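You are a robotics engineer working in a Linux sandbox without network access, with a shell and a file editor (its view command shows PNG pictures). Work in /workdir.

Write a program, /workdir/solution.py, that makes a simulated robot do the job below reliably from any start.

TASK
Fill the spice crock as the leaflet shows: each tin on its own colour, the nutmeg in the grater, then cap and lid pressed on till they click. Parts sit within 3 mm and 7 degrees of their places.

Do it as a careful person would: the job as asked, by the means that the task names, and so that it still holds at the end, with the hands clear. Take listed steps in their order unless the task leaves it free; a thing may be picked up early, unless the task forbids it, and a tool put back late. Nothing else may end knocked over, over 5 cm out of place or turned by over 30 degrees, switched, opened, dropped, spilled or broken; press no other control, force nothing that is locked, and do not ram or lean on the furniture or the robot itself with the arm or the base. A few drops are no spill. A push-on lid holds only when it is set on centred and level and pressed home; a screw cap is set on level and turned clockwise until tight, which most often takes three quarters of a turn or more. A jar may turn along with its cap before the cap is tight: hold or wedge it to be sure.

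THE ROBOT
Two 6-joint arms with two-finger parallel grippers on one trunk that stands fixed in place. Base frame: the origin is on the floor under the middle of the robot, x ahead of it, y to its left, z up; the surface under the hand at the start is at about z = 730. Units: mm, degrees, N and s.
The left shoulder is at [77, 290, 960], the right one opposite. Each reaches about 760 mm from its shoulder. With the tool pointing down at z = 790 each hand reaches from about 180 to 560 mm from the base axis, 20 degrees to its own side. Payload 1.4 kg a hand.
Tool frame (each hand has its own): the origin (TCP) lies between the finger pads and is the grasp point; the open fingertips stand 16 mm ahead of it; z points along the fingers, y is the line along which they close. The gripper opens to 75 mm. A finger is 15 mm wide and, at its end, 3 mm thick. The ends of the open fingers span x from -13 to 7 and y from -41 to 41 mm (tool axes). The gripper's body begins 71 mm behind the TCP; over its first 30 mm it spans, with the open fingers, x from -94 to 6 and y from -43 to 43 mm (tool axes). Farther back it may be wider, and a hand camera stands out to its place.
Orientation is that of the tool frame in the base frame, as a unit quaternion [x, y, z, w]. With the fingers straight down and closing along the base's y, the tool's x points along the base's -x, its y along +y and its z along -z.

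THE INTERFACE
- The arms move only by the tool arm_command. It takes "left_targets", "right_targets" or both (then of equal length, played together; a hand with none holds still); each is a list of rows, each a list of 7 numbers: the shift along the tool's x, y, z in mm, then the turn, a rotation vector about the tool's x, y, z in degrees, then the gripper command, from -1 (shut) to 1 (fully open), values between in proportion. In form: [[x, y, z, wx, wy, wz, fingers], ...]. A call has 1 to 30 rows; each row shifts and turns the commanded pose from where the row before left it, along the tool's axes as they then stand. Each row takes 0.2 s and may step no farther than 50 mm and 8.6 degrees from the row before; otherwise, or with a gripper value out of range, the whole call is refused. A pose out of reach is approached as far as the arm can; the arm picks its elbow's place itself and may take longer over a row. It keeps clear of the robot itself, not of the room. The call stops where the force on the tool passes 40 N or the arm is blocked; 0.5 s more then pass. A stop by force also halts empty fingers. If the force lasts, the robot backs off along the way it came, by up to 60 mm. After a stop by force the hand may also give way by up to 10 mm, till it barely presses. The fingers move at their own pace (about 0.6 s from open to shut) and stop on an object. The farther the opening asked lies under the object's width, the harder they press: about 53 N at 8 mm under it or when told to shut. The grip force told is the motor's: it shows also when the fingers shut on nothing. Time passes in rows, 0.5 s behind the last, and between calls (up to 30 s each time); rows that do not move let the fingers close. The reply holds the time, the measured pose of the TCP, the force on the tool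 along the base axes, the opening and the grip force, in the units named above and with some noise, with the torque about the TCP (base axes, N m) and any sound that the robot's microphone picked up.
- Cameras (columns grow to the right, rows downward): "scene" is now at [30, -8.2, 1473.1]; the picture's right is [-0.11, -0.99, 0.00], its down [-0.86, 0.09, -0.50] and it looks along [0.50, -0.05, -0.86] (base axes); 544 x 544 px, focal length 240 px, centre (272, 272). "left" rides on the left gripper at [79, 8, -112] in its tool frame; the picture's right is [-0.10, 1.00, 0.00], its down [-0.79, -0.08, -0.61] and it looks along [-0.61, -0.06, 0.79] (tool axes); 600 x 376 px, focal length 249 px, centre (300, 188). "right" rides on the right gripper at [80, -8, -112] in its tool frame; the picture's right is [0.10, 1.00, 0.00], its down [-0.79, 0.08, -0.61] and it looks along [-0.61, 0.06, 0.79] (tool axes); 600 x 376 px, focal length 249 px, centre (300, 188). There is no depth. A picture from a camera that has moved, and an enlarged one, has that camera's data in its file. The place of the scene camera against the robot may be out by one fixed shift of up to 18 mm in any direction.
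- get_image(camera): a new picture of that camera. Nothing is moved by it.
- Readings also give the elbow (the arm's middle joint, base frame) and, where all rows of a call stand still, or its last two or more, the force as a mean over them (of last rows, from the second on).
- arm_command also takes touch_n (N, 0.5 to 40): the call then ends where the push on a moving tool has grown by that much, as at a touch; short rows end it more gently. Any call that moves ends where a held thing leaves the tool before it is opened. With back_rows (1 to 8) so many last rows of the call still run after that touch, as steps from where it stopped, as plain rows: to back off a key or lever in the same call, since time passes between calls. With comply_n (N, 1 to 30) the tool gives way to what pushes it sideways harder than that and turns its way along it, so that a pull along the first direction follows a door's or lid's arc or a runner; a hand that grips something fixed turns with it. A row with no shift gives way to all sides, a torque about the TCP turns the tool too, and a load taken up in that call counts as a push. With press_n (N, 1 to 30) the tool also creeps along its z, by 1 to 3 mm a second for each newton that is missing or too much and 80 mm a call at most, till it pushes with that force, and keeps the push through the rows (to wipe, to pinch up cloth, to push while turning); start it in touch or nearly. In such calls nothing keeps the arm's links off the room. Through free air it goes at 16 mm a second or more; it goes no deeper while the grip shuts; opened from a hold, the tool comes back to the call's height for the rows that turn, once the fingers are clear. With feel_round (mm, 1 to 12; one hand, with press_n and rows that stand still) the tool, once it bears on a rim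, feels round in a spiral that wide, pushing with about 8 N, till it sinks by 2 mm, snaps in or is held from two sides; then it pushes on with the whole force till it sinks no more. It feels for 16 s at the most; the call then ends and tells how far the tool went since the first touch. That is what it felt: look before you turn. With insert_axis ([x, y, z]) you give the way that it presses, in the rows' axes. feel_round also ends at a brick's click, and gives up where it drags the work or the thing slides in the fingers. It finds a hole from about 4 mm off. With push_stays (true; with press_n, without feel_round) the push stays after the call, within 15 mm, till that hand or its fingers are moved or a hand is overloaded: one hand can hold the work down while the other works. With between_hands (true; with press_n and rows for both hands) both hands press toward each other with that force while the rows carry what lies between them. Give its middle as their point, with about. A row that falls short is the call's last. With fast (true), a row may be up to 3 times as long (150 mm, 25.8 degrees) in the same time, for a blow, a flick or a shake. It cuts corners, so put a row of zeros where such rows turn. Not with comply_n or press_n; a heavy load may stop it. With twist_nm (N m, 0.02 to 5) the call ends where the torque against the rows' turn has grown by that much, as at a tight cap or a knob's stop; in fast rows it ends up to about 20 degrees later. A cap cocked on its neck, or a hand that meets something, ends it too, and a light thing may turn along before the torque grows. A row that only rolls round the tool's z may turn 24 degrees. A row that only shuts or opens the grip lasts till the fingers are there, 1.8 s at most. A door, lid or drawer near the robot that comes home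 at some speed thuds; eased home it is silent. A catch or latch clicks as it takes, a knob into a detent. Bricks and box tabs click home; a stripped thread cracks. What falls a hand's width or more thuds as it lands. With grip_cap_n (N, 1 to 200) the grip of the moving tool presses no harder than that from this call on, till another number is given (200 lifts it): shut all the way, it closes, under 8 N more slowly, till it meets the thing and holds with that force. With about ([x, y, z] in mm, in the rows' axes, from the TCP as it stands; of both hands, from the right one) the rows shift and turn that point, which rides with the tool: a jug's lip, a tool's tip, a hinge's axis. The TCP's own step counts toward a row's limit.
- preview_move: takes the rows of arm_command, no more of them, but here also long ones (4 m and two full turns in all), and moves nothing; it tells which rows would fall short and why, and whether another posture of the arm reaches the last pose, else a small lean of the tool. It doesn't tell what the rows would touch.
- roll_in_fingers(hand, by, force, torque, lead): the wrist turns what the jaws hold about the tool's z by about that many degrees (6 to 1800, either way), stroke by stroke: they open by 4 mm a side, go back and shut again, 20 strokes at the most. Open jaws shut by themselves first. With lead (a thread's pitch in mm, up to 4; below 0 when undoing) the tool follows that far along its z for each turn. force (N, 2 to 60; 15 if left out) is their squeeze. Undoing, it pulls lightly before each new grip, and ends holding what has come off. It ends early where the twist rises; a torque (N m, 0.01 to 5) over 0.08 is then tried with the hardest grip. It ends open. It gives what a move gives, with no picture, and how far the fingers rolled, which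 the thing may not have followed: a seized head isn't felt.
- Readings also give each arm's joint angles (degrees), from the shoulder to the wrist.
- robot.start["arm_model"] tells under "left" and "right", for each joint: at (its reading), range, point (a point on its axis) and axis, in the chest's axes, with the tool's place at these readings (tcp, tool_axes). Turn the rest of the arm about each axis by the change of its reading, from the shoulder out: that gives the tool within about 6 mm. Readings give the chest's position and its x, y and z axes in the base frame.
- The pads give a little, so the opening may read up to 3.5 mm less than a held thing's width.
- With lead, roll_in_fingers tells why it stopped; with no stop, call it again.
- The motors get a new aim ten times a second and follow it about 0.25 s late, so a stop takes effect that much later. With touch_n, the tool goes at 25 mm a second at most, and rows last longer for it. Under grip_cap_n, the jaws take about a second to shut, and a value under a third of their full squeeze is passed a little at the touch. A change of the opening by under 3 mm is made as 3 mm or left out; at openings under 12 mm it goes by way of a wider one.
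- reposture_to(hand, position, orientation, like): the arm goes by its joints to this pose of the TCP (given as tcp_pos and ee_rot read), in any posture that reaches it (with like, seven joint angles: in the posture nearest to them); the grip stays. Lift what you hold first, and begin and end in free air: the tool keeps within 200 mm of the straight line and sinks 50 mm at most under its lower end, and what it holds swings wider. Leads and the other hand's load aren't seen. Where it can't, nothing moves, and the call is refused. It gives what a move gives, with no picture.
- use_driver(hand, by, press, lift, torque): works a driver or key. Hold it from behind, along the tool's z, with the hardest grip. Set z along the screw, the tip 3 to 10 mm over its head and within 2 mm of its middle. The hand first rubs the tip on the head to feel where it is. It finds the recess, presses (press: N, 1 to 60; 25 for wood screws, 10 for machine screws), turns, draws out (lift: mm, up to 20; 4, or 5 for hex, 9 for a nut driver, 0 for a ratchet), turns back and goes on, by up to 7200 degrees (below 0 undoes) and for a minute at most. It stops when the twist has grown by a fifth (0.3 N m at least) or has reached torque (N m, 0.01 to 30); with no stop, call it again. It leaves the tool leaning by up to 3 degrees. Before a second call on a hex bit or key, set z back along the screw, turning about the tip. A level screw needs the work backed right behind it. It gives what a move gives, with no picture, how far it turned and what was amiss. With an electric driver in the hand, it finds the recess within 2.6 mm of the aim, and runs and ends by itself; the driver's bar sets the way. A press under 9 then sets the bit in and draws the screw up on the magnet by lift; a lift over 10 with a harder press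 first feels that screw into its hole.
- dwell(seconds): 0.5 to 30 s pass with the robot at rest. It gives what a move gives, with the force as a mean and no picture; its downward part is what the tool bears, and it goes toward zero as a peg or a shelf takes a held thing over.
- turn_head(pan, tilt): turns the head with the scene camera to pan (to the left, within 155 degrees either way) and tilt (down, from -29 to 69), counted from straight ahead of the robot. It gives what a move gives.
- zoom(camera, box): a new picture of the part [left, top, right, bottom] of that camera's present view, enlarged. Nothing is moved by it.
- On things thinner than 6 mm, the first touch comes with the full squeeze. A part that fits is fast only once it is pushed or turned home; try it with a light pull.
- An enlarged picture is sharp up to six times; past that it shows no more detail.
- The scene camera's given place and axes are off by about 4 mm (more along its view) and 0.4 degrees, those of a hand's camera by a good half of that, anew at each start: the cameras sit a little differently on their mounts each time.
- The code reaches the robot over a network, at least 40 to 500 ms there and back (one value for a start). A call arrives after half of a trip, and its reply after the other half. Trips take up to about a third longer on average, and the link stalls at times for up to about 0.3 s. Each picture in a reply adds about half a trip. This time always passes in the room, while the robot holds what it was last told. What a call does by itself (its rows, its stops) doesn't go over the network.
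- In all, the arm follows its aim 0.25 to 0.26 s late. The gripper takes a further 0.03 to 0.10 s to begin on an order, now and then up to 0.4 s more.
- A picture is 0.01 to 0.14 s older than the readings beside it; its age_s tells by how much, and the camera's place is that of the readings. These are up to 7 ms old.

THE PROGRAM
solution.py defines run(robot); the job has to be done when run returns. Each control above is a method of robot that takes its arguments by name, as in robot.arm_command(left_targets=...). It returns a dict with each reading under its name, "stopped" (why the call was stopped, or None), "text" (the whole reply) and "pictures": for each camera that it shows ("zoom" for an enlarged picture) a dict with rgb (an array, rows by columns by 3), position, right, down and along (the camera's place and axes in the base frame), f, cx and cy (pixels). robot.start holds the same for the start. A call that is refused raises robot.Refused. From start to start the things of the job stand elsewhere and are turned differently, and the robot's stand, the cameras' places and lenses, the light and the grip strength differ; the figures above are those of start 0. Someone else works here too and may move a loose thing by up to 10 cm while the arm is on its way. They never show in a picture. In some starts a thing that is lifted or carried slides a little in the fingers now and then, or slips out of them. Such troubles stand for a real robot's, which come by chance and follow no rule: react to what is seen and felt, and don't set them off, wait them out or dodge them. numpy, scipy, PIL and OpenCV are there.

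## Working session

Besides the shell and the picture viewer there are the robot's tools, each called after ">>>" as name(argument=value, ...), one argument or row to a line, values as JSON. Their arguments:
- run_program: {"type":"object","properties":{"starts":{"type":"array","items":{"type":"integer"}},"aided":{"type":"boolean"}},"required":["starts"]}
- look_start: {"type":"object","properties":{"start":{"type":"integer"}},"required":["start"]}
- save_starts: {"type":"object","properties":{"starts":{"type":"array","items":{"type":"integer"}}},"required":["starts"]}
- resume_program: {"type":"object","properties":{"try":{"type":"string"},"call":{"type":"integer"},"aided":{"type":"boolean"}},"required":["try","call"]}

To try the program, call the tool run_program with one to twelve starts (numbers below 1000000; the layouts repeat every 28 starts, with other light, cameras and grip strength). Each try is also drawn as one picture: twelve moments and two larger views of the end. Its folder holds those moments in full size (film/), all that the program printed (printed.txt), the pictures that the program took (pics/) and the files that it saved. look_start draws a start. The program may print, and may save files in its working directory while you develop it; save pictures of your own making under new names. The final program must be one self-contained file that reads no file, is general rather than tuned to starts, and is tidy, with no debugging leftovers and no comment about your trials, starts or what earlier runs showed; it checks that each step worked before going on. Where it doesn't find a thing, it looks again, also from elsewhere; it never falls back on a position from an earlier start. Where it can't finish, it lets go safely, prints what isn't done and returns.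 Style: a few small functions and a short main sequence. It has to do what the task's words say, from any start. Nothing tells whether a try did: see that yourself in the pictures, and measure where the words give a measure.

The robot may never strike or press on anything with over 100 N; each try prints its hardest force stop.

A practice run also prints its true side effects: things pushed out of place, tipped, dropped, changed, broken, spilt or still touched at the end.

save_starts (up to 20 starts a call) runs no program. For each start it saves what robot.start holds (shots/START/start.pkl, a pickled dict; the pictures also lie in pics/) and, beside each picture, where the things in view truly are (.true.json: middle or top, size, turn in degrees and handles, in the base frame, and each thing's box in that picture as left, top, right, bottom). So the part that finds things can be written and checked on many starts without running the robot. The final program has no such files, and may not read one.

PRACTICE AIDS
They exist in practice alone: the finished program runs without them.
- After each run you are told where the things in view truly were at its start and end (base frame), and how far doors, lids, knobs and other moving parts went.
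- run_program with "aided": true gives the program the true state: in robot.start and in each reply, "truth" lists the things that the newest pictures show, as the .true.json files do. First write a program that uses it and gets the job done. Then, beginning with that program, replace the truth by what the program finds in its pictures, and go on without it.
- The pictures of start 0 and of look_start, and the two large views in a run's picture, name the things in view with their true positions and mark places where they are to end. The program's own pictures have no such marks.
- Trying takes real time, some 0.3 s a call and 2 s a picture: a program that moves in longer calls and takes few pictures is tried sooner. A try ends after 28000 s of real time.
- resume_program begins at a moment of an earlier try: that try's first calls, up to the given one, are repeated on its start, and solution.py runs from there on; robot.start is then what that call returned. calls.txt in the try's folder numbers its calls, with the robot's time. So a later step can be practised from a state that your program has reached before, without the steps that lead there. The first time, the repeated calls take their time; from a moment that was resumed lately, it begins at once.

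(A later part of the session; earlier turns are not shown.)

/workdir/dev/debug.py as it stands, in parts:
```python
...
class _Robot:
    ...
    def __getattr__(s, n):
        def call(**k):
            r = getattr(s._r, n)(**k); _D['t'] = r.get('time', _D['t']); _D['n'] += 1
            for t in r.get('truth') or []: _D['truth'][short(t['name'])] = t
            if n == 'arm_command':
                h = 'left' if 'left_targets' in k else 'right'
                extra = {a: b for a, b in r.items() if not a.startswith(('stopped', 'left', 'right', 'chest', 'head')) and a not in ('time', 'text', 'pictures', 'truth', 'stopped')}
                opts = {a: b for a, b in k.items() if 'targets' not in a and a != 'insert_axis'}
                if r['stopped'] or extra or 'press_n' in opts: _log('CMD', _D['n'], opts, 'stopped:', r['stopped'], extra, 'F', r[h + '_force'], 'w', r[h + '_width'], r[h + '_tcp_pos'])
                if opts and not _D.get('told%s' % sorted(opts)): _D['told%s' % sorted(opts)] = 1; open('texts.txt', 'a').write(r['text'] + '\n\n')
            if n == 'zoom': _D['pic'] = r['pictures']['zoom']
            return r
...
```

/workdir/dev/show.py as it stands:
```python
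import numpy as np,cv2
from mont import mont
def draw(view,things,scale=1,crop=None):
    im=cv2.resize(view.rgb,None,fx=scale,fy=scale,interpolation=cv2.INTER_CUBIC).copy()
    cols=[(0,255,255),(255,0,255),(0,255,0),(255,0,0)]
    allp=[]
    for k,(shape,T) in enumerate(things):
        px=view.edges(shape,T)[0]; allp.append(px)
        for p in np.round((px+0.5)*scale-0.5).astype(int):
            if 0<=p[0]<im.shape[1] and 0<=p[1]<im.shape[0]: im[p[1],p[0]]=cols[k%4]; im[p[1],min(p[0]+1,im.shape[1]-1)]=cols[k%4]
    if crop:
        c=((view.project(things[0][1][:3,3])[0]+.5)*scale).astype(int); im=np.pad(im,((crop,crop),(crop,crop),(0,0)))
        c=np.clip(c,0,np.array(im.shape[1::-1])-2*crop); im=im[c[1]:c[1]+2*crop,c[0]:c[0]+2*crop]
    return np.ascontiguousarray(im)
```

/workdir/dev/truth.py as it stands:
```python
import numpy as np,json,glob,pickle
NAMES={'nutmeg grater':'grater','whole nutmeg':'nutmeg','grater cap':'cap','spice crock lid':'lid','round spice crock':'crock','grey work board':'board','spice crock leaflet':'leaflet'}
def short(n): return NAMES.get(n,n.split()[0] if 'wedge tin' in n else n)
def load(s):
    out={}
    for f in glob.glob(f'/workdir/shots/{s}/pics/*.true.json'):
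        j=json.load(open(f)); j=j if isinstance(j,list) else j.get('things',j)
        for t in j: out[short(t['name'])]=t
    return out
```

View /workdir/runs/013_start1/film.png

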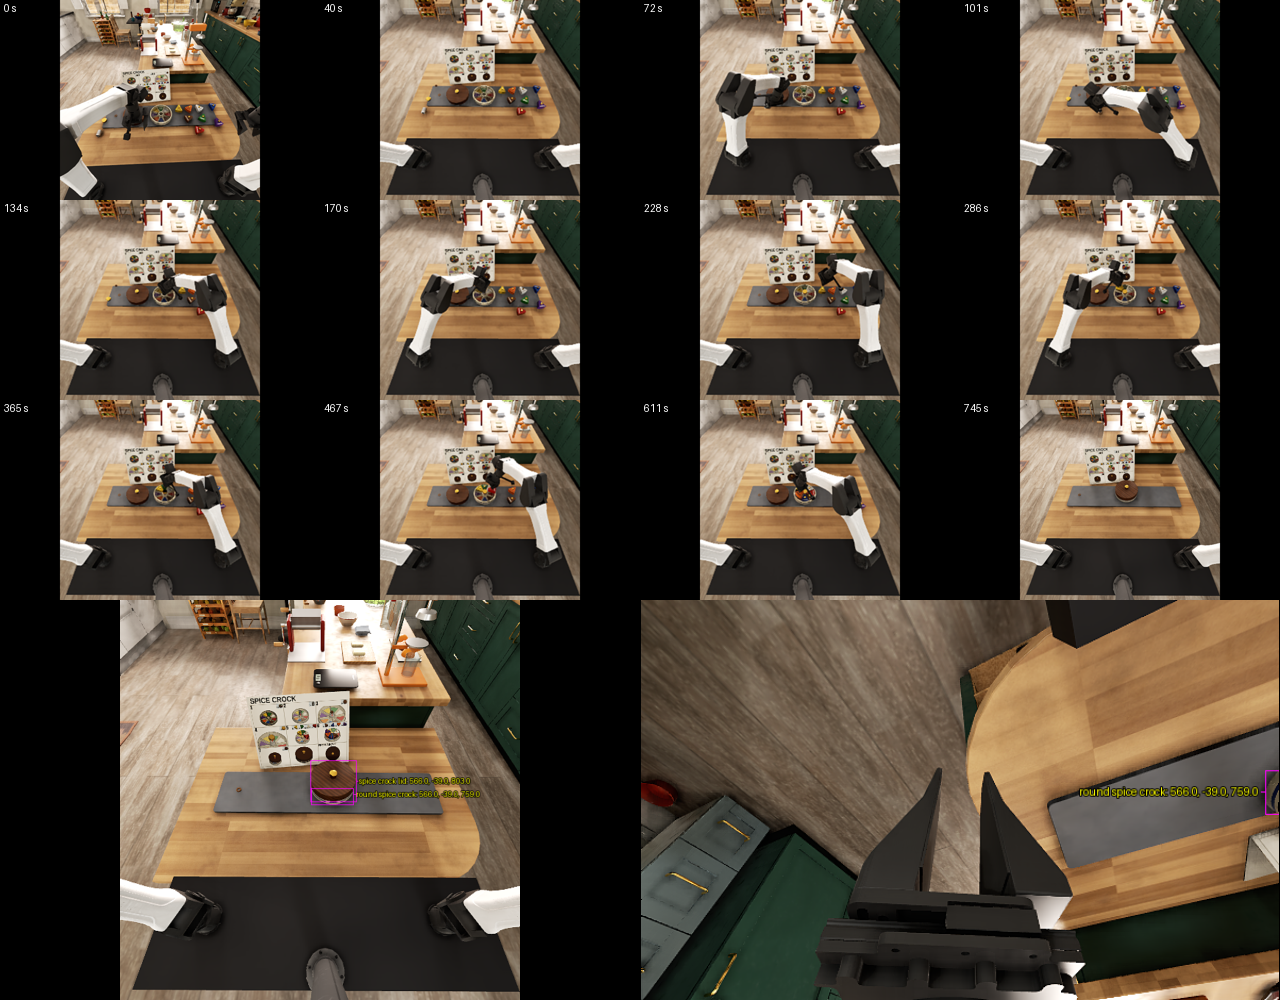

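```bash
cd /workdir; cut -c1-200 runs/013_start1/log.txt | grep -v "aim err\|shift ->" | head -150
```

```text
v0 crock 0.60 [528.4 -33.4 753.7] tilt0.3 yaw-0.5 moved [ 48.4 116.6  11.7   0.2   0.1  -0.5]
v1 crock 0.74 [527.8 -33.6 753. ] tilt0.3 yaw-0.6 moved [-0.6 -0.2 -0.7 -0.2 -0.4 -0.1]
v0 board 0.69 [531.5 -33.6 751.5] tilt0.0 yaw-0.6 moved [ 3.7  0.  -1.5  0.  -0.   7.4]
v0 board 0.68 [530.5 -33.6 753. ] tilt0.0 yaw-0.6 moved [ 0.1 -0.1 -0.   0.   0.   0. ]
[9] survey 
  found lid ('[530.6 187.  754.5]', 'tilt1.0 yaw0.0')
  found turmeric ('[ 578.3 -192.9  753.2]', 'tilt0.5 yaw169.5')
  found bay ('[ 477.3 -372.8  753.1]', 'tilt0.2 yaw149.3')
  found paprika ('[ 376.  -317.9  741.1]', 'tilt0.4 yaw84.2')
  found juniper ('[ 588.3 -499.3  753.1]', 'tilt0.1 yaw-16.6')
  found sumac ('[ 429.8 -482.   753.1]', 'tilt0.3 yaw-173.7')
  found mace ('[ 576.1 -285.   753.4]', 'tilt0.7 yaw134.5')
  found ginger ('[ 575.4 -370.1  754.1]', 'tilt1.7 yaw-150.7')
  found cloves ('[ 477.2 -257.5  753.3]', 'tilt0.5 yaw107.0')
  found cap ('[492.2 430.2 753.4]', 'tilt1.2 yaw0.8')
  found grater ('[405.8 435.3 759.2]', 'tilt94.2 yaw-0.4')
  found nutmeg ('[631.5 397.4 752.9]', 'tilt0.0 yaw0.4')
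[9] calibrate right
  v5 fingers 0.45 [497.1 -43.8 893.6] tilt166.0 yaw-149.6 moved [ 2.   4.6 -1.7  0.1  0.1 -0. ]
  v6 crock 0.68 [540.4 -18.6 745.6] tilt2.7 yaw4.7 moved [12.6 15.  -7.4 -2.1 -1.5  5.3]
calibrate -> offset [-11.5 -16.3   7.5] twist [-1.2  0.2  5.7] mount [ 3.5 -2.8 -2.6]
[40] calibrate left
  v7 fingers 0.42 [480.   -6.7 896.5] tilt164.8 yaw143.8 moved [-5.2  3.8  5.3 -0.1  0.   0. ]
  v8 crock 0.70 [534.7 -18.3 744.3] tilt0.9 yaw-0.5 moved [ 6.9 15.3 -8.7 -0.5  1.   0.1]
calibrate -> offset [ -9.5 -16.5   7.9] twist [-1.  -0.5  0.4] mount [-4.9 -0.   6.8]
plan -> grater left lean -48 pick q[ 36  63 131 105 -29  31] s216 put [367.3 148.  741. ] q[-45  26  65   6  38  43] s435 final False
[52] pick left grater call 17
  v9 grater 0.56 [401.1 437.9 754.8] tilt90.2 yaw61.8 moved [-4.7  2.7 -4.5  0.4  3.9  3.5]
  approach -> off [ 3.3 -3.8  1.1 -1.2 -0.3 -0.5] F[0.4, -0.7, 1.3]
  v10 grater 0.58 [400.5 438.6 754. ] tilt90.1 yaw81.1 moved [-0.6  0.7 -0.7  0.1  0.2  0.1]
  reach -> off [1.  0.5 0.6 0.2 0.2 0. ] F[-2.3, -0.2, 2.7]
  set_fingers -> 0 w 30.0 grip 59.6
  v11 grater 0.62 [390.1 444.4 779.4] tilt89.8 yaw96.1 moved [ 2.8  0.4 -2.3  0.2  0.6 -0.3]
[65] set_down left grater call 26
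  v12 grater 0.58 [360.8 146.5 764.3] tilt5.5 yaw79.7 moved [ 3.   2.9 -0.6  3.7 -4.3  1. ]
  approach -> off [2.3 0.7 0.4 0.1 0.2 0.2] F[0.0, -0.4, 1.0]
  CMD 31 {'press_n': 3} stopped: None {} F [-3.5, 2.1, 5.9] w 30.0 [379.4, 159.0, 776.7]
  set_fingers -> 41 w 41.0 grip 0.1
plan -> grater right lean 32 pick q[56 33 57 56 -1 -6] s454 put [527.8 -33.6 759.6] q[ 30  38  62  56   6 -18] s442 final True
[94] pick right grater call 35
  v13 grater 0.55 [370.4 157.5 742.6] tilt1.1 yaw78.3 moved [-1.3  5.   1.6 -0.6  0.9 -0.5]
  approach -> off [ 2.6 -2.1 -1.9 -0.5 -0.9 -0.8] F[-0.1, 0.1, 2.4]
  v14 grater 0.52 [365.9 156.7 745.6] tilt0.7 yaw80.8 moved [-4.4 -0.8  3.1  0.3 -0.2  2.5]
  reach -> off [-0.4  1.4 -1.3  0.2  0.1  0.3] F[-3.3, -7.1, 1.5]
  set_fingers -> 0 w 29.9 grip 60.3
  v15 grater 0.57 [367.4 159.3 767.3] tilt1.3 yaw77.5 moved [-0.1  2.2 -2.8 -0.6  0.3 -3.4]
[112] insert right grater call 47
  approach -> off [ 1.9  0.4 -1.9 -0.4 -0.7  0.7] F[0.8, 0.1, 2.1]
  v16 grater 0.51 [529.6 -33.4 794.5] tilt1.0 yaw67.1 moved [-0.7 -1.   0.6 -0.2  0.1 -0.2]
  v16 crock 0.59 [527.  -27.2 754. ] tilt0.3 yaw-0.3 moved [-0.8  6.4  1.   0.3  0.4  0.3]
  approach -> off [-0.4 -0.3  1.2 -0.  -0.  -0.1] F[0.8, -0.5, 1.7]
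  v17 grater 0.48 [527.4 -26.4 797.1] tilt0.5 yaw67.9 moved [ 0.1  0.4 -0.2 -0.1  0.2  0.8]
  v17 crock 0.60 [527.  -27.1 753.5] tilt0.3 yaw-0.3 moved [ 0.   0.  -0.4  0.  -0.  -0. ]
  reach -> off [ 0.8  0.9  0.7  0.2 -0.3 -0. ] F[0.7, -0.5, 1.9]
  CMD 55 {'press_n': 6} stopped: None {} F [-5.4, -4.1, 6.5] w 29.9 [534.4, -17.2, 811.6]
  CMD 56 {'press_n': 6, 'feel_round': 4} stopped: stopped in row 12 (right hand): it sank and bears again, or is held from two sides; the commanded pose is now the measured one {'the right tool went s
  lower -> True grater [ 1.5 -1.2 -0.5  1.1 -0.2 68. ]
  set_fingers -> 41 w 40.9 grip 0.0
plan -> nutmeg left lean 38 pick q[11 30 57 64 -1 -1] s454 put [527.6 -33.6 800. ] q[-32  39  62  60  -9  11] s442 final True
[143] pick left nutmeg call 60
  v19 nutmeg 0.88 [632.6 398.7 748.6] tilt0.5 yaw1.9 moved [ 1.1  1.3 -4.3  0.5 -0.   1.5]
  approach -> off [ 2.1 -3.5 -3.9 -1.   0.1  0.3] F[-6.6, 0.0, 2.1]
  v20 nutmeg 0.82 [631.7 401.1 749.5] tilt0.5 yaw-0.4 moved [-0.9  2.4  0.9 -0.4  0.5 -2.4]
  reach -> off [-0.1 -0.6 -0.8  0.  -0.2 -0.4] F[3.0, 1.0, 0.4]
  set_fingers -> 0 w 18.7 grip 16.9
  v21 nutmeg 0.91 [628.5 401.2 774.3] tilt0.6 yaw0.6 moved [-0.5 -0.9 -2.  -0.2 -0.4  0.9]
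[159] insert left nutmeg call 71
  approach -> off [-1.1 -3.8  0.3 -0.8 -0.2 -0.2] F[-0.4, 0.8, 1.9]
  v22 nutmeg 0.95 [526.2 -39.  814.3] tilt0.8 yaw-55.9 moved [ 0.2 -0.2 -0.1  0.1  0.1  0.5]
  v22 crock 0.52 [528.8 -35.2 752.7] tilt0.7 yaw-0.5 moved [ 1.  -1.6 -0.3 -0.5 -0.3  0.1]
  approach -> off [ 0.4  1.4 -1.2  0.1  0.3 -0. ] F[-2.8, 1.1, 1.5]
  v23 nutmeg 0.95 [528.  -34.2 812.6] tilt0.5 yaw-55.4 moved [-0.   0.1  0.   0.   0.   0.3]
  v23 crock 0.51 [528.7 -35.3 752.6] tilt0.6 yaw-0.3 moved [-0.1 -0.2 -0.1  0.1  0.   0.2]
  reach -> off [ 1.5  0.2  0.7 -0.2 -0.5 -0.2] F[-0.1, 0.6, 1.6]
  lower -> True nutmeg [  1.6   0.2  37.7   0.5  -0.9 -55.4]
  set_fingers -> 30 w 29.7 grip 0.0
plan -> cap left lean 32 pick q[ 22  49  91  69 -17  29] s363 put [527.6 -33.6 791. ] q[-33  34  53  50  -1   1] s463 final True
v25 crock 0.57 [529.2 -33.  753.2] tilt0.2 yaw-0.4 moved [ 1.4  0.5  0.2  0.1  0.2 18.2]
v26 crock 0.71 [527.8 -33.4 753.3] tilt0.2 yaw-0.6 moved [-1.4 -0.3  0.1 -0.2 -0.2 -0.3]
v25 board 0.69 [531.6 -33.4 751.2] tilt0.0 yaw-0.6 moved [ 3.8 -0.1 -2.1  0.  -0.   7.4]
v25 board 0.68 [530.3 -33.6 753.3] tilt0.0 yaw-0.6 moved [ 0.1 -0.3 -0.   0.   0.   0. ]
[183] pick left cap call 84
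  v27 cap 0.76 [491.5 430.4 749. ] tilt1.0 yaw1.4 moved [-0.7  0.2 -4.4  0.   0.9  0.5]
  approach -> off [ 0.9 -3.8 -1.1 -1.5 -0.1  0.2] F[-0.4, -1.1, 2.0]
  v28 cap 0.70 [490.4 432.  749.5] tilt1.1 yaw1.2 moved [-1.2  1.6  0.5  0.   0.3 -0.2]
  reach -> off [ 0.7  1.5 -0.   0.4 -0.2  0.1] F[-0.8, 0.4, 1.5]
  set_fingers -> 0 w 36.7 grip 59.8
  v29 cap 0.69 [491.7 433.1 776.4] tilt1.6 yaw1.0 moved [ 0.2  1.6 -0.8  0.4 -0.3  0.2]
[197] insert left cap call 93
  approach -> off [ 0.8 -2.6  0.9 -0.7  0.   0.7] F[0.2, 0.1, 0.9]
  v30 cap 0.73 [527.5 -36.8 813.3] tilt0.6 yaw-21.7 moved [-0.4  0.3  0.1  0.1  0.3  1.2]
  v30 crock 0.55 [528.8 -34.6 752.8] tilt0.6 yaw-0.3 moved [ 1.  -1.2 -0.5 -0.1 -0.3  0.3]
  reach -> off [ 0.9  0.4 -0.9  0.2 -0.1 -0.1] F[-4.0, 2.4, 1.4]
  CMD 99 {'press_n': 6} stopped: None {} F [-4.5, 2.5, 7.3] w 36.7 [533.9, -15.2, 801.0]
  CMD 100 {'press_n': 28} stopped: None {'heard': 'snap'} F [-11.4, 7.5, 27.5] w 36.6 [543.3, -21.2, 793.7]
  lower -> True cap [ 11.1  -7.   -8.   -0.9  -3.  -21.6]
  CMD 101 {} stopped: stopped in row 1 (left hand): the force on the tool passed its limit at 40 N (the readings are from after the stop); the commanded pose is now the measured one {'stops so far': '
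  set_fingers -> 48 w 47.7 grip 0.0
  CMD 102 {} stopped: None {'stops so far': '1, the hardest at 40 N'} F [-1.2, 0.0, -2.9] w 47.6 [541.4, -20.2, 812.2]
plan -> turmeric right lean 26 pick q[ 12  36  56  45   8 -26] s456 put [ 364.1 -151.9  741.3] q[ 34  59  99  44 -26  73] s334 final False
CMD 104 {} stopped: None {'stops so far': '1, the hardest at 40 N'} F [1.1, 1.4, 1.0] w 47.6 [162.4, 577.6, 997.0]
[223] pick right turmeric call 104
  CMD 105 {} stopped: None {'stops so far': '1, the hardest at 40 N'} F [0.0, -0.5, 1.8] w 33.9 [581.6, -180.9, 848.9]
  v32 tin 0.80 [ 578.7 -191.6  752.5] tilt0.2 yaw169.5 moved [ 0.4  1.3 -0.7 -0.   0.7 -0. ]
  CMD 107 {} stopped: None {'stops so far': '1, the hardest at 40 N'} F [-0.7, -0.2, 2.2] w 33.9 [586.7, -178.8, 815.9]
  approach -> off [ 1.  -0.3  1.1 -0.1 -0.2  0. ] F[-0.7, -0.2, 2.2]
  v33 tin 0.77 [ 578.  -188.5  752.4] tilt0.3 yaw169.8 moved [-0.7  3.1 -0.2 -0.1  0.   0.3]
  CMD 109 {} stopped: None {'stops so far': '1, the hardest at 40 N'} F [-5.8, -1.2, 1.4] w 33.9 [583.3, -175.3, 796.8]
  CMD 110 {} stopped: None {'stops so far': '1, the hardest at 40 N'} F [-6.5, -1.0, 0.8] w 33.9 [584.6, -174.9, 792.3]
  reach -> off [-0.4  0.4 -0.3  0.   0.4  0. ] F[-6.5, -1.0, 0.8]
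  CMD 111 {'grip_cap_n': 200} stopped: None {'stops so far': '1, the hardest at 40 N'} F [1.8, 0.7, 2.4] w 13.0 [585.2, -174.5, 792.4]
  set_fingers -> 0 w 13.0 grip 59.5
  CMD 112 {} stopped: None {'stops so far': '1, the hardest at 40 N'} F [0.3, -0.4, -3.3] w 13.0 [586.2, -174.7, 816.4]
  v34 tin 0.78 [ 579.4 -187.5  776.7] tilt0.3 yaw170.0 moved [-0.9  0.2 -0.2 -0.3  0.   0.3]
[236] set_down right turmeric call 113
  CMD 114 {} stopped: None {'stops so far': '1, the hardest at 40 N'} F [-1.4, -1.0, 1.2] w 13.0 [368.4, -130.9, 811.9]
  v35 tin 0.69 [ 359.8 -150.2  772.2] tilt0.7 yaw90.4 moved [ 0.  -0.1 -0.  -0.  -0.1  0.1]
  CMD 116 {} stopped: None {'stops so far': '1, the hardest at 40 N'} F [-0.6, -0.8, 1.1] w 13.0 [375.3, -133.1, 791.4]
  approach -> off [ 3.6 -1.1 -0.  -0.9 -0.8 -0. ] F[-0.6, -0.8, 1.1]
  CMD 117 {'press_n': 3} stopped: None {'stops so far': '1, the hardest at 40 N'} F [-1.7, 0.4, 3.5] w 13.0 [374.6, -133.8, 781.8]
  CMD 118 {} stopped: None {'stops so far': '1, the hardest at 40 N'} F [0.3, -0.5, 1.5] w 24.0 [374.9, -132.7, 781.1]
  set_fingers -> 24 w 24.0 grip 0.0
  CMD 119 {} stopped: None {'stops so far': '1, the hardest at 40 N'} F [0.3, -0.2, -2.5] w 24.0 [374.3, -133.6, 811.7]
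plan -> turmeric left lean 38 pick q[-61  34  57  45  32 -55] s454 put [567.4   5.4 760.5] q[-26  34  55  57 -13  16] s458 final True
CMD 120 {} stopped: None {'stops so far': '1, the hardest at 40 N'} F [-0.3, 1.5, -2.6] w 24.0 [160.2, -541.7, 994.1]
[256] pick left turmeric call 120
  CMD 121 {} stopped: None {'stops so far': '1, the hardest at 40 N'} F [-0.4, 0.3, 1.4] w 33.5 [359.9, -138.0, 842.6]
  v36 tin 0.81 [ 370.5 -153.8  743.4] tilt0.5 yaw89.3 moved [ 3.2  0.5  2.1  0.5 -0.  -0.7]
  CMD 123 {} stopped: None {'stops so far': '1, the hardest at 40 N'} F [-2.0, 5.2, 2.1] w 33.5 [374.6, -141.5, 802.1]
  approach -> off [ 2.  -3.8 -2.6 -0.9 -0.2  0.6] F[-2.0, 5.2, 2.1]
  v37 tin 0.75 [ 370.  -154.8  743.9] tilt0.7 yaw89.4 moved [-0.5 -1.   0.4  0.1  0.2  0.1]
  CMD 125 {} stopped: None {'stops so far': '1, the hardest at 40 N'} F [0.2, 0.4, 1.3] w 33.5 [371.2, -136.3, 788.5]
  CMD 126 {} stopped: None {'stops so far': '1, the hardest at 40 N'} F [0.8, -1.6, 1.4] w 33.5 [373.2, -139.5, 782.9]
  reach -> off [ 0.9 -0.7 -0.2  0.1 -0.1 -0.1] F[0.8, -1.6, 1.4]
  CMD 127 {'grip_cap_n': 200} stopped: None {'stops so far': '1, the hardest at 40 N'} F [-1.5, -0.1, 0.9] w 12.8 [373.5, -139.5, 782.4]
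  set_fingers -> 0 w 12.8 grip 61.0
  CMD 128 {} stopped: None {'stops so far': '1, the hardest at 40 N'} F [0.1, 0.3, -3.8] w 12.8 [373.7, -140.5, 807.5]
  v38 tin 0.73 [ 369.6 -156.2  769.2] tilt0.6 yaw89.4 moved [-0.3 -0.8 -0.4 -0.1  0.2  0. ]
[271] insert left turmeric call 129
  CMD 130 {} stopped: None {'stops so far': '1, the hardest at 40 N'} F [0.0, -0.8, 0.4] w 12.8 [572.7, 28.7, 871.3]
  CMD 131 {} stopped: None {'stops so far': '1, the hardest at 40 N'} F [2.8, -1.9, 1.4] w 12.8 [570.7, 23.3, 850.1]
  approach -> off [-1.4 -3.2 -0.7 -0.7  0.4 -0.7] F[2.8, -1.9, 1.4]
  v39 tin 0.74 [564.9   0.8 812. ] tilt0.6 yaw43.7 moved [-0.2  0.2 -0.1  0.3  0.4  0. ]
  v39 crock 0.55 [540.5 -42.7 753. ] tilt0.7 yaw-0.1 moved [12.7 -9.3 -0.3 -0.3 -0.3  0.5]
  CMD 133 {} stopped: None {'stops so far': '1, the hardest at 40 N'} F [0.8, -0.1, 1.4] w 12.8 [583.3, 19.6, 849.1]
  approach -> off [-0.5  1.5 -1.4  0.2  0.2  0.2] F[0.8, -0.1, 1.4]
  v40 tin 0.68 [578.5  -2.3 810.8] tilt0.6 yaw45.2 moved [ 0.   0.   0.1 -0.1 -0.1  0. ]
  v40 crock 0.50 [540.4 -43.1 752.7] tilt0.6 yaw-0.2 moved [-0.1 -0.4 -0.4  0.   0.  -0.1]
  CMD 135 {} stopped: None {'stops so far': '1, the hardest at 40 N'} F [-0.6, -0.2, 1.6] w 12.8 [585.7, 18.4, 837.3]
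  CMD 136 {} stopped: None {'stops so far': '1, the hardest at 40 N'} F [1.5, -1.1, 0.7] w 12.8 [585.1, 18.9, 827.9]
```

```bash
cd /workdir; sed -i "s/'pictures', 'truth', 'stopped')}/'pictures', 'truth', 'stopped', 'stops so far')}/" dev/debug.py; grep -v "aim err\|shift ->\|{} stopped: None {'stops" runs/013_start1/log.txt | sed "s/'stops so far': '1, the hardest at 40 N'//" | cut -c1-170 | grep -n "" | sed -n '112,400p' | grep -v "approach ->\|set_fingers\|grip_cap" | cut -d: -f2- | awk '/lid/{f=1} f||/lower|plan|TROUBLE|CMD|crock/' | tail -90
```

```text
  v73 tin 0.76 [ 474.2 -257.   778. ] tilt2.3 yaw107.5 moved [ 1.4  0.8  0.6  0.2 -0.6 -0.1]
[495] insert right cloves call 248
  v74 tin 0.69 [500.7 -78.3 812.5] tilt1.1 yaw-134.4 moved [-0.1  0.1  0.1  0.4  0.1  0.2]
  v74 crock 0.62 [538.3 -35.5 753.8] tilt0.4 yaw0.1 moved [-0.3  5.   0.1 -0.3  0.1  0.5]
  v75 tin 0.71 [498.1 -74.6 811.7] tilt0.7 yaw-134.7 moved [-0.   0.   0.   0.1  0.   0.1]
  v75 crock 0.61 [538.6 -35.8 753.7] tilt0.3 yaw0.4 moved [ 0.3 -0.4 -0.1  0.1  0.   0.2]
  reach -> off [ 0.1  1.1  0.5  0.2 -0.1 -0.1] F[-6.5, -2.2, 0.0]
  CMD 256 {'press_n': 6} stopped: None {} F [-0.6, -1.2, 6.6] w 13.1 [509.6, -62.9, 798.8]
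  lower -> True cloves [ 1.4  0.4 -0.8  0.1  0.2 -0.3]
plan -> juniper right lean 32 pick q[-18  35  56  53  -1  -7] s456 put [365.6  27.4 741.8] q[ 43  50  87  61  22 -48] s375 final False
[518] pick right juniper call 259
  v77 tin 0.75 [ 587.6 -500.3  752.8] tilt0.7 yaw-16.6 moved [-0.1 -1.5 -1.1 -0.5 -0.3 -0. ]
  v78 tin 0.74 [ 588.2 -498.5  752.6] tilt0.6 yaw-16.5 moved [ 0.6  1.8 -0.1  0.1 -0.   0.2]
  reach -> off [-0.2 -0.2 -1.4  0.4 -0.4  0.1] F[-1.0, 0.1, 0.0]
  v79 tin 0.76 [ 589.8 -498.3  778.6] tilt0.9 yaw-16.8 moved [-0.1 -0.1 -0.7 -0.3 -0.1 -0.3]
[535] set_down right juniper call 269
  v80 tin 0.80 [368.4  27.5 770.9] tilt0.4 yaw89.2 moved [-0.   0.1 -0.1 -0.   0.1  0. ]
  CMD 274 {'press_n': 3} stopped: None {} F [0.1, -0.4, 2.9] w 12.9 [378.8, 36.4, 779.7]
plan -> juniper right lean 26 pick q[ 52  42  69  38 -24  55] s425 put [483.2 -40.1 760.6] q[ 30  40  61  40  18 -51] s444 final True
[550] pick right juniper call 276
  v81 tin 0.77 [366.5  22.8 743.9] tilt2.1 yaw90.8 moved [-0.9 -3.8  2.2  0.8 -1.9  0.8]
  v82 tin 0.77 [364.9  23.2 743.7] tilt2.0 yaw90.9 moved [-1.6  0.5 -0.2  0.1  0.1  0. ]
  reach -> off [ 0.6  1.1 -0.3  0.1 -0.1 -0.2] F[0.6, -1.0, 2.2]
  v83 tin 0.72 [365.3  23.9 768.7] tilt2.2 yaw90.4 moved [ 0.8  1.3 -0.9 -0.1 -0.1 -0.3]
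[564] insert right juniper call 285
  v84 tin 0.77 [486.2 -37.8 812.8] tilt0.9 yaw-179.9 moved [ 0.   0.4 -0.2  0.4  0.  -0.2]
  v84 crock 0.48 [538.6 -34.5 753.8] tilt1.3 yaw-0.2 moved [-0.1  6.   0.  -1.3  0.2  0.1]
  v85 tin 0.73 [480.7 -35.1 810.5] tilt1.3 yaw180.0 moved [ 0.  -0.2  0.2 -0.1  0.1 -0. ]
  v85 crock 0.48 [538.6 -34.7 754.7] tilt1.5 yaw-0.5 moved [-0.  -0.2  0.9 -0.2 -0.2 -0.2]
  v86 tin 0.74 [483.4 -32.1 812.8] tilt1.7 yaw179.2 moved [ 0.1  0.   0.   0.  -0.1 -0.1]
  v86 crock 0.47 [538.5 -34.6 754.5] tilt1.3 yaw-0.2 moved [-0.1  0.1 -0.2  0.2  0.1  0.2]
  reach -> off [-0.9 -0.2 -1.  -0.   0.1 -0.2] F[-3.9, -2.3, -0.3]
  CMD 295 {'press_n': 6} stopped: None {} F [-1.4, -2.6, 9.2] w 12.8 [493.6, -21.9, 800.2]
  lower -> True juniper [-0.2  0.9 -2.   0.5  0.5  0. ]
plan -> mace right lean 26 pick q[  2  39  61  46  12 -34] s444 put [499.7  -1.  760.7] q[36 35 52 44 -2 -3] s463 final True
[589] pick right mace call 298
  v88 tin 0.79 [ 576.3 -283.   752. ] tilt0.6 yaw134.8 moved [ 0.7  1.8 -2.  -0.2  0.9  0.5]
  v89 tin 0.75 [ 576.9 -281.6  751.8] tilt0.5 yaw134.8 moved [ 0.6  1.4 -0.2  0.1 -0.  -0. ]
  reach -> off [ 0.5 -0.4 -1.4  0.   0.1 -0.3] F[2.3, -0.5, 1.1]
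  v90 tin 0.72 [ 578.1 -281.5  776.6] tilt0.7 yaw134.9 moved [-0.5 -1.  -0.3 -0.3 -0.   0. ]
[602] insert right mace call 307
  v91 tin 0.74 [504.5  -3.2 812.4] tilt0.9 yaw134.0 moved [ 0.1  0.2  0.   0.3 -0.2 -0.2]
  v91 crock 0.48 [537.8 -34.3 755.5] tilt0.8 yaw-0.2 moved [-0.9  6.2  1.7  0.4 -0.4  0.2]
  v92 tin 0.71 [498.9   5.6 814.7] tilt1.0 yaw134.3 moved [ 0.3  0.  -0.1 -0.1 -0.3 -0.5]
  v92 crock 0.48 [537.6 -34.1 755.4] tilt0.7 yaw-0.3 moved [-0.2  0.2 -0.1 -0.   0.  -0.1]
  reach -> off [-0.6  0.4 -1.3  0.4  0.  -0.2] F[3.5, 1.7, -0.2]
  CMD 315 {'press_n': 6} stopped: None {} F [0.9, 1.0, 8.7] w 12.9 [506.8, 17.1, 800.7]
  lower -> True mace [ 1.  -1.  -0.9  0.3 -0.  -0.2]
plan -> sumac right lean -14 pick q[-13  38  62  17 -12 -59] s443 put [364.4 -92.6 741.8] q[25 40 70 21 11 52] s424 final False
[621] pick right sumac call 318
  v94 tin 0.76 [ 429.8 -485.   755. ] tilt2.0 yaw-173.2 moved [ 0.3 -3.6  1.1 -1.1  2.   0.5]
  v95 tin 0.67 [ 431.  -483.9  754.5] tilt2.2 yaw-173.1 moved [ 1.2  1.1 -0.5 -0.3 -0.   0. ]
  reach -> off [-0.4 -0.2 -0.6  0.1 -0.2  0.1] F[-6.4, 1.4, 1.5]
  v96 tin 0.67 [ 434.3 -483.7  778.5] tilt1.5 yaw-173.0 moved [-0.6 -0.8  0.  -0.2 -0.6  0.4]
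[635] set_down right sumac call 327
  v97 tin 0.70 [366.6 -93.9 772. ] tilt1.0 yaw112.4 moved [ 0.3  0.1 -0.   0.1 -0.4 -0.1]
  CMD 332 {'press_n': 3} stopped: None {} F [-1.0, -0.5, 2.0] w 12.9 [377.4, -77.6, 778.1]
plan -> sumac left lean 32 pick q[-54  46  79  58  20 -39] s398 put [539.   15.  760.9] q[-28  38  60  53  -4   5] s448 final True
[656] pick left sumac call 335
  v98 tin 0.71 [371.8 -94.4 741.9] tilt0.5 yaw112.3 moved [ 7.8 -1.6  0.1  0.5 -0.2 -0.2]
  v99 tin 0.72 [371.8 -94.7 741.7] tilt0.6 yaw112.3 moved [ 0.  -0.4 -0.2  0.1 -0.  -0.1]
  reach -> off [ 0.8 -0.2 -0.4  0.3 -0.4 -0.3] F[-0.7, -0.2, 0.8]
  v100 tin 0.78 [370.6 -93.8 767.8] tilt0.6 yaw112.4 moved [-0.9  0.2 -0.6  0.   0.1  0.3]
[671] insert left sumac call 345
  v101 tin 0.70 [538.4   9.9 812.9] tilt0.4 yaw88.9 moved [-0.  -0.1 -0.1 -0.1  0.1 -0.1]
  v101 crock 0.51 [540.2 -39.2 754. ] tilt0.5 yaw0.0 moved [ 1.6  1.3  0.2  0.3 -0.1  0.4]
  v102 tin 0.70 [539.8  14.7 813.1] tilt0.2 yaw90.0 moved [-0.1  0.   0.  -0.   0.  -0. ]
  v102 crock 0.52 [541.  -41.5 752.3] tilt0.2 yaw-0.3 moved [ 0.8 -2.3 -1.7 -0.5  0.3 -0.3]
  reach -> off [ 0.1  0.8 -1.3  0.  -0.3 -0. ] F[3.5, -2.0, 0.3]
  CMD 354 {'press_n': 6} stopped: None {} F [-5.6, 3.2, 9.9] w 12.8 [546.0, 33.5, 797.5]
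  lower -> True sumac [-0.5 -0.1 -1.6 -0.2 -0.1 -0.1]
plan -> lid left lean 38 pick q[-13  55  91  71   6 -11] s363 put [538.6 -40.5 779.8] q[-33  39  56  54  -1   0] s456 final True
v104 crock 0.56 [539.5 -40.3 754. ] tilt0.3 yaw-1.2 moved [ 0.8  0.2  0.2 -0.2  0.  17.2]
v105 crock 0.54 [536.4 -39.4 758.5] tilt0.9 yaw-0.6 moved [-3.1  0.9  4.5  0.8 -0.3  0.6]
v104 board 0.77 [531.7 -33.4 751. ] tilt0.0 yaw-0.6 moved [-4.7  6.  -7.5 -0.  -0.   7.4]
v104 board 0.69 [527.1 -38.9 758.5] tilt0.0 yaw-0.6 moved [ 0.5 -5.9 -0.  -0.   0.  -0. ]
[699] pick left lid call 360
  v106 lid 0.54 [535.1 189.2 746.3] tilt0.9 yaw-0.0 moved [ 4.9  1.7 -9.   1.  -0.4 -0.1]
  v107 lid 0.51 [534.7 189.7 746.7] tilt1.0 yaw-0.3 moved [-0.4  0.6  0.5  0.2 -0.1 -0.3]
  reach -> off [ 0.2 -0.3 -1.7  0.4  0.1 -0.2] F[3.2, -0.6, -0.3]
  v108 lid 0.52 [529.8 189.8 771.6] tilt1.2 yaw5.1 moved [ 0.5 -0.5  0.2  0.  -1.   5.4]
[719] insert left lid call 370
  v109 lid 0.43 [530.1 -38.5 819.9] tilt1.8 yaw-34.5 moved [ 0.9  0.8 -3.6  0.6  0.8 -0.8]
  v110 lid 0.43 [535.1 -39.4 820.6] tilt1.1 yaw-35.5 moved [-0.3  0.4 -0.4 -0.   0.1 -1.1]
  reach -> off [ 1.2  0.3 -0.8  0.2 -0.2 -0. ] F[2.1, -1.6, 0.3]
  CMD 378 {'press_n': 6} stopped: None {} F [-2.1, 1.5, 4.7] w 30.8 [543.8, -23.8, 830.5]
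  CMD 379 {'press_n': 30} stopped: None {'heard': 'snap', } F [-8.4, 5.6, 23.2] w 30.8 [561.9, -36.2, 822.8]
  lower -> True lid [ 30.9 -21.  -18.8  -2.   -7.  -34.9]
END ['grater', 'nutmeg', 'cap', 'turmeric', 'bay', 'ginger', 'paprika', 'cloves', 'juniper', 'mace', 'sumac', 'lid']
END 745.2 real 1290.7268397808075 cpu 86.443686762
```

```bash
cd /workdir; grep -v "aim err\|shift ->" runs/013_start0/log.txt | cut -c1-190 | sed -n '14,62p'
```

```text
  found cloves ('[ 412.4 -211.8  745.9]', 'tilt0.3 yaw140.6')
  found cap ('[387.4 379.4 745.9]', 'tilt0.5 yaw0.2')
  found grater ('[524.7 429.2 746.8]', 'tilt4.6 yaw-3.0')
  found nutmeg ('[525.  382.4 745.7]', 'tilt0.0 yaw-0.4')
[11] calibrate right
  v5 fingers 0.42 [432.5 -32.4 888.7] tilt165.9 yaw-144.2 moved [-0.7  1.9  2.2  0.1  0.1 -0. ]
  v6 crock 0.67 [475.8   1.6 749.1] tilt2.4 yaw2.4 moved [10.5 17.6  3.4  1.9 -1.3  2.3]
calibrate -> offset [ -8.8 -11.4  -1.4] twist [1.3 2.1 2. ] mount [ 1.1 -1.8  2. ]
[40] calibrate left
  v7 fingers 0.46 [431.8   0.8 886.8] tilt165.7 yaw141.4 moved [ 1.3  0.4 -0.6 -0.   0.   0. ]
  v8 crock 0.59 [468.9 -21.3 747.3] tilt4.1 yaw4.8 moved [ 3.5 -5.2  1.6 -4.1  1.   4.7]
calibrate -> offset [-4.6 -1.7 -1. ] twist [-2.6  1.8  5.5] mount [ 0.6 -1.1 -0.8]
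plan -> grater left lean 20 pick q[17 40 63 40 -2 -8] s441 put [465.3 -16.1 752.4] q[-37  39  60  43   3 -19] s447 final True
[53] pick left grater call 17
  v9 grater 0.43 [531.8 441.6 743.8] tilt3.6 yaw-1.0 moved [ 7.1 12.4 -3.1  2.  -0.7  1.9]
  approach -> off [ 1.  -1.8 -1.8 -0.5 -0.1  0.8] F[-2.1, -0.8, 1.5]
  v10 grater 0.43 [533.5 443.3 742.8] tilt2.2 yaw-2.0 moved [ 1.7  1.7 -0.9  0.2 -1.5 -1. ]
  reach -> off [ 0.6  0.7 -0.4  0.3 -0.1 -0.2] F[-6.4, -1.2, 1.4]
  set_fingers -> 0 w 30.2 grip 53.0
  v11 grater 0.54 [533.9 443.8 768.6] tilt2.1 yaw1.1 moved [-1.  -0.1 -0.  -0.1 -0.1  3. ]
[66] insert left grater call 27
  CMD 28 {} stopped: stopped in row 8 (left hand): the held thing left the tool; the commanded pose is now the measured one {} F [-2.8, -0.2, -0.1] w 0.0 [561.7, 275.9, 887.8]
  TROUBLE the left arm was stopped on its way: stopped in row 8 (left hand): the held thing left the tool; the commanded pose is now the measured one
set_fingers -> 41 w 41.4 grip 0.0
CMD 30 {} stopped: None {'heard': 'thud, thud'} F [-4.2, -0.6, -3.0] w 41.4 [563.5, 276.1, 921.3]
v12 crock 0.55 [465.6 -16.3 747.7] tilt0.6 yaw-0.1 moved [ 0.3 -0.2  2.   0.4  0.3 17.7]
v13 crock 0.69 [465.4 -16.1 745.7] tilt0.1 yaw0.1 moved [-0.3  0.2 -2.  -0.3 -0.4  0.3]
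v12 board 0.57 [468.9 -15.9 743.8] tilt0.0 yaw0.0 moved [ 3.6  0.2 -1.9  0.   0.   8. ]
v12 board 0.55 [467.9 -16.  745.7] tilt0.0 yaw0.0 moved [ 0.1 -0.1 -0.   0.   0.   0. ]
[76] survey 
  found lid ('[466.1 205.  747.1]', 'tilt0.9 yaw-0.4')
  found turmeric ('[ 517.4 -174.8  746.1]', 'tilt0.8 yaw170.1')
  found bay ('[ 403.5 -314.2  745.9]', 'tilt0.2 yaw91.0')
  found paprika ('[ 320.7 -217.6  733.9]', 'tilt0.4 yaw14.0')
  found juniper ('[ 566.2 -445.8  745.8]', 'tilt0.3 yaw-90.4')
  found sumac ('[ 390.2 -467.2  746. ]', 'tilt0.5 yaw31.6')
  found mace ('[ 516.4 -267.1  745.9]', 'tilt0.3 yaw134.9')
  found ginger ('[ 516.6 -352.   746.5]', 'tilt1.3 yaw-150.1')
  found cloves ('[ 412.4 -211.8  745.9]', 'tilt0.3 yaw140.6')
  found cap ('[387.4 379.4 745.9]', 'tilt0.5 yaw0.8')
  found grater ('[ 297.4 -616.8  749.4]', 'tilt90.3 yaw-21.3')
  found nutmeg ('[465.4 364.5 745.7]', 'tilt0.0 yaw-0.6')
plan -> grater right lean -48 pick q[-66  62 124  93  34 -43] s244 put [ 302.9 -136.   733.7] q[ 53  24  60  -4 -25 -30] s448 final False
[76] pick right grater call 36
  v17 grater 0.24 [ 318.6 -640.   766.8] tilt80.9 yaw167.3 moved [ 21.2 -23.2  17.4   2.2   9.1   1.6]
  TROUBLE the grater is not where it was
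v18 crock 0.55 [465.7 -16.3 747.5] tilt0.6 yaw-0.1 moved [ 0.4 -0.2  1.8  0.4  0.3 17.8]
v19 crock 0.70 [465.4 -16.1 745.7] tilt0.2 yaw0.1 moved [-0.4  0.2 -1.8 -0.3 -0.4  0.2]
v18 board 0.57 [468.9 -15.9 743.7] tilt0.0 yaw0.0 moved [ 3.5  0.2 -2.   0.   0.   8. ]
```

```bash
cd /workdir; nproc; grep -v "aim err\|shift ->\|board" runs/013_start2/log.txt | grep -v "found \(lid\|turm\|bay\|pap\|jun\|sum\|mace\|gin\|clo\)" | cut -c1-170 | sed -n '1,200p' | awk '/cap|TROUBLE|fingers 0|offset/' | head -60
```

```text
2
  found cap ('[594.6 375.4 741.1]', 'tilt28.9 yaw-2.5')
  v5 fingers 0.44 [448.5 -18.  885.5] tilt165.8 yaw-143.7 moved [ 2.6 -0.9  1.9  0.   0.  -0. ]
calibrate -> offset [11.3 15.   0.9] twist [ 3.1 -1.6 -2.9] mount [2.  2.3 1.4]
  v7 fingers 0.41 [454.8  11.  882. ] tilt166.0 yaw143.9 moved [ 4.4 -2.7 -0.  -0.   0.   0. ]
calibrate -> offset [ 7.5  4.6 -1.7] twist [-1.1 -0.5 -4.7] mount [ 5.  -0.5 -1.3]
plan -> cap left lean 44 pick q[ 6 21 32 26  4  4] s496 put [483.3  -1.9 780.5] q[-39  51  90  81  10  -8] s364 final True
[144] pick left cap call 65
  v23 cap 0.73 [594.2 375.5 735.9] tilt29.1 yaw-3.9 moved [-0.3  0.1 -5.3  0.1  0.2 -1.4]
  v24 cap 0.58 [593.7 376.9 735.3] tilt29.3 yaw-10.6 moved [-0.6  1.5 -0.6 -3.   0.3 -5.1]
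  v25 cap 0.56 [603.7 376.5 764.6] tilt28.2 yaw-10.3 moved [ 0.9 -0.4  0.5 -0.  -0.2  0.2]
[160] insert left cap call 74
  v26 cap 0.73 [485.1  -1.8 800.9] tilt1.0 yaw-34.0 moved [ 0.1  0.  -0.   0.1  0.3 -0.1]
  lower -> False cap [ 26.8 -17.2 -18.6   1.5 -15.3 -77.4]
  v27 cap 0.36 [486.4   0.1 773.4] tilt1.9 yaw-35.0 moved [ 16.6  -5.6 -16.   -1.7  -2.9  -1.4]
  TROUBLE the crock is not where it was
[200] set_down left cap call 88
  v28 cap 0.29 [622.5 377.2 762. ] tilt23.9 yaw-5.4 moved [ 27.7   2.1 -10.4   1.5  -4.8  -4.3]
  TROUBLE the cap has moved in the fingers
  found cap ('[591.9 372.8 742.6]', 'tilt38.3 yaw0.6')
TROUBLE no grasp takes the cap to its seat
  found cap ('[ 237.3 -584.2  730.9]', 'tilt0.0 yaw-0.4')
plan -> cap right lean 20 pick q[-63  61 113  71   1   8] s283 put [456.4  15.6 780.9] q[37 42 65 40 -5 28] s435 final True
[214] pick right cap call 105
  v41 cap 0.12 [ 252.  -581.9  727.3] tilt1.9 yaw-0.9 moved [14.7  2.3 -3.6  1.8  0.5 -0.5]
  TROUBLE the cap is not where it was
  found cap ('[591.8 372.7 742.7]', 'tilt38.4 yaw0.4')
TROUBLE no grasp takes the cap to its seat
  found cap ('[ 286.4 -605.4  731.1]', 'tilt0.1 yaw-0.1')
plan -> cap right lean 20 pick q[-57  55 102  66   0  13] s326 put [456.4  15.7 781. ] q[37 42 65 41 -5 28] s435 final True
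[252] pick right cap call 120
  v54 cap 0.11 [ 293.1 -599.7  729.1] tilt3.1 yaw-1.3 moved [ 6.6  5.8 -2.   2.9 -0.8 -1.1]
  TROUBLE the cap is not where it was
  found cap ('[ 289.1 -606.1  731.1]', 'tilt0.1 yaw0.5')
plan -> cap right lean 20 pick q[-57  54 101  65   0  12] s329 put [456.4  15.6 781. ] q[37 42 65 41 -5 28] s435 final True
[289] pick right cap call 130
  v62 cap 0.12 [ 294.3 -600.3  730. ] tilt3.6 yaw-0.3 moved [ 5.2  5.8 -1.1  2.7  2.3 -0.8]
  TROUBLE the cap is not where it was
  found cap ('[591.8 372.9 742.6]', 'tilt38.3 yaw-0.3')
TROUBLE no grasp takes the cap to its seat
  found cap ('[ 571.9 -387.6  757. ]', 'tilt49.0 yaw0.3')
TROUBLE no grasp takes the cap to its seat
  found cap ('[592.  373.  742.6]', 'tilt38.1 yaw1.6')
<run_path>.Trouble: the cap could not be put in
```

```bash
cd /workdir; grep -v "aim err\|shift ->\|board" runs/013_start14/log.txt | grep -v "found \(lid\|turm\|pap\|jun\|sum\|mace\|gin\|clo\)" | cut -c1-170 | awk '/plan -> bay/{f=1} f' | head -30; grep "offset\|fingers 0" runs/013_start14/log.txt
```

```text
plan -> bay left lean -48 pick q[-68  16  36  62  31 -72] s491 put [370.7 480.1 741.6] q[ 50  21  55  -2 -35 -36] s458 final False
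[230] pick left bay call 115
  v41 tin 0.66 [ 403.6 -287.6  763.1] tilt91.5 yaw-85.0 moved [ 4.4 -2.7  2.3 -0.7 -2.2  0.6]
  approach -> off [-26.3   4.6  71.6   1.4   2.5  -1.9] F[-1.2, 5.2, 1.5]
  v42 tin 0.66 [ 403.3 -287.7  763.1] tilt91.2 yaw-85.0 moved [-0.3 -0.1  0.  -0.   0.3 -0.1]
  reach -> off [-37.3   3.5  89.9   1.5   2.1  -1.8] F[-1.3, 4.1, 0.9]
  set_fingers -> 0 w 0.0 grip 43.6
  TROUBLE the bay is not in the fingers
set_fingers -> 24 w 24.0 grip 0.0
v43 crock 0.54 [533.4  62.4 753.3] tilt0.1 yaw0.1 moved [ 1.1  0.1 -0.3  0.4  0.2 18.4]
v44 crock 0.64 [532.1  62.4 753.9] tilt0.2 yaw-0.3 moved [-1.3  0.   0.6 -0.2 -0.2 -0.4]
[257] survey 
  found bay ('[ 399.3 -284.9  760.9]', 'tilt89.6 yaw-84.8')
plan -> bay left lean -48 pick q[-68  16  37  63  31 -72] s490 put [370.4 479.7 742. ] q[ 50  21  55  -2 -35 -36] s457 final False
[257] pick left bay call 134
  v48 tin 0.65 [ 403.6 -287.6  763.4] tilt91.6 yaw-85.2 moved [ 4.3 -2.7  2.5 -0.5 -2.   0.5]
  approach -> off [-28.4  -1.8  74.7   0.6   2.   -2. ] F[0.2, 0.3, 1.6]
  v49 tin 0.66 [ 403.5 -287.6  763.3] tilt91.2 yaw-85.1 moved [-0.1 -0.1 -0.1 -0.   0.4 -0.1]
  reach -> off [-39.7  -2.6  92.7   0.6   1.5  -1.9] F[0.3, 0.4, 1.5]
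  set_fingers -> 0 w 0.0 grip 44.0
  TROUBLE the bay is not in the fingers
set_fingers -> 24 w 24.0 grip 0.2
v50 crock 0.54 [533.5  62.5 753.2] tilt0.2 yaw0.0 moved [ 1.4  0.  -0.7  0.3  0.1 18.4]
v51 crock 0.64 [532.1  62.4 753.9] tilt0.1 yaw-0.3 moved [-1.4 -0.   0.7 -0.3 -0.1 -0.4]
[301] survey 
  found bay ('[ 399.2 -284.8  761. ]', 'tilt89.7 yaw-84.9')
plan -> bay left lean -48 pick q[-68  16  37  63  31 -72] s490 put [370.4 479.7 742. ] q[ 50  21  55  -2 -35 -36] s457 final False
[301] pick left bay call 154
  v55 tin 0.65 [ 403.5 -287.5  763.2] tilt91.6 yaw-85.3 moved [ 4.3 -2.6  2.1 -0.6 -2.   0.4]
  approach -> off [-29.3  -3.1  75.5   0.7   1.8  -1.7] F[-0.5, 0.0, 1.0]
  v5 fingers 0.42 [478.7  30.  888.5] tilt163.7 yaw-141.2 moved [ 2.1  1.5  0.4  0.  -0.  -0. ]
calibrate -> offset [ -4.6  -5.9 -11.3] twist [ 0.9  6.6 -3.8] mount [ 2.6  0.2 -0.4]
  v7 fingers 0.43 [501.   72.7 890.2] tilt165.7 yaw152.3 moved [ 6.4 -2.2 -2.8  0.   0.   0. ]
calibrate -> offset [5.1 8.8 9.4] twist [ 0.8 -0.9 -3.1] mount [ 5.8 -1.  -4.3]
```

```bash
cd /workdir; ls runs/013_start14 runs/013_start14/film; sed -n '114,124p' runs/013_start14/calls.txt | cut -c1-400; cat runs/013_start1/texts.txt | cut -c1-900 | head -40
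```

```text
runs/013_start14:
calls.txt
film
film.png
fits
log.txt
pics
printed.txt
solution.py
texts.txt
views.pkl

runs/013_start14/film:
00_0s.png
01_43s.png
02_60s.png
03_86s.png
04_108s.png
05_141s.png
06_171s.png
07_227s.png
08_278s.png
09_367s.png
10_432s.png
11_563s.png
114 230.3 s arm_command
115 230.3 s zoom
116 237.1 s arm_command
117 237.2 s zoom
118 238.2 s arm_command
119 238.2 s zoom
120 239.3 s arm_command
121 240.1 s arm_command
122 241.0 s arm_command
123 241.8 s arm_command
124 243.2 s arm_command
time: 63.5
left_tcp_pos: [372.2, 458.1, 753.9]
left_ee_rot: [0.013, 0.934, -0.004, 0.357]
left_force: [-0.1, 0.0, 0.9]
left_mean force: [-0.81, -0.06, 1.5]
left_wrist_torque: [-0.04, -0.02, -0.03]
left_width: 30.0
left_grip_force: 59.6
left_joint angles: [-34.4, 26.2, 0.0, 143.3, -25.5, 67.1, -28.5]
left_elbow: [172.9, 377.0, 1197.0]
right_tcp_pos: [158.7, -540.3, 987.5]
right_ee_rot: [0.218, 0.976, -0.012, 0.003]
right_force: [0.6, -1.8, -0.6]
right_mean force: [0.66, -1.3, 0.01]
right_wrist_torque: [-0.04, -0.02, -0.05]
right_width: 60.0
right_grip_force: 0.0
right_joint angles: [-61.5, 3.6, 0.0, 99.1, 76.1, 90.6, -36.3]
right_elbow: [77.0, -332.0, 1223.0]
left joints allow a turn about the tool's z of: [90.0, -150.0]
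chest position: [0.2, 0.0, 959.8]
chest axes: [[1.0, 0.0, 0.0], [0.0, 1.0, 0.0], [0.0, 0.0, 1.0]]
head pan, tilt: [0.0, 58.0]

time: 79.9
left_tcp_pos: [379.4, 159.0, 776.7]
left_ee_rot: [0.721, 0.576, 0.278, -0.268]
left_force: [-3.5, 2.1, 5.9]
left_mean force: [-2.39, 1.48, 3.15]
left_wrist_torque: [-0.06, -0.04, 0.04]
left_width: 30.0
left_grip_force: 59.8
left_joint angles: [44.2, 62.4, 0.0, 79.7, 69.2, 124.7, -48.5]
left_elbow: [242.1, 123.0, 1082.0]
right_tcp_pos: [158.6, -540.3, 987.7]
right_ee_rot: [0.218, 0.976, -0.012, 0.003]
right_force: [0.4, -1.3, -0.2]
right_mean force: [0.47, -0.57, -0.09]
right_wrist_torque: [-0.01, 0.0, -0.02]
right_width: 60.0
```

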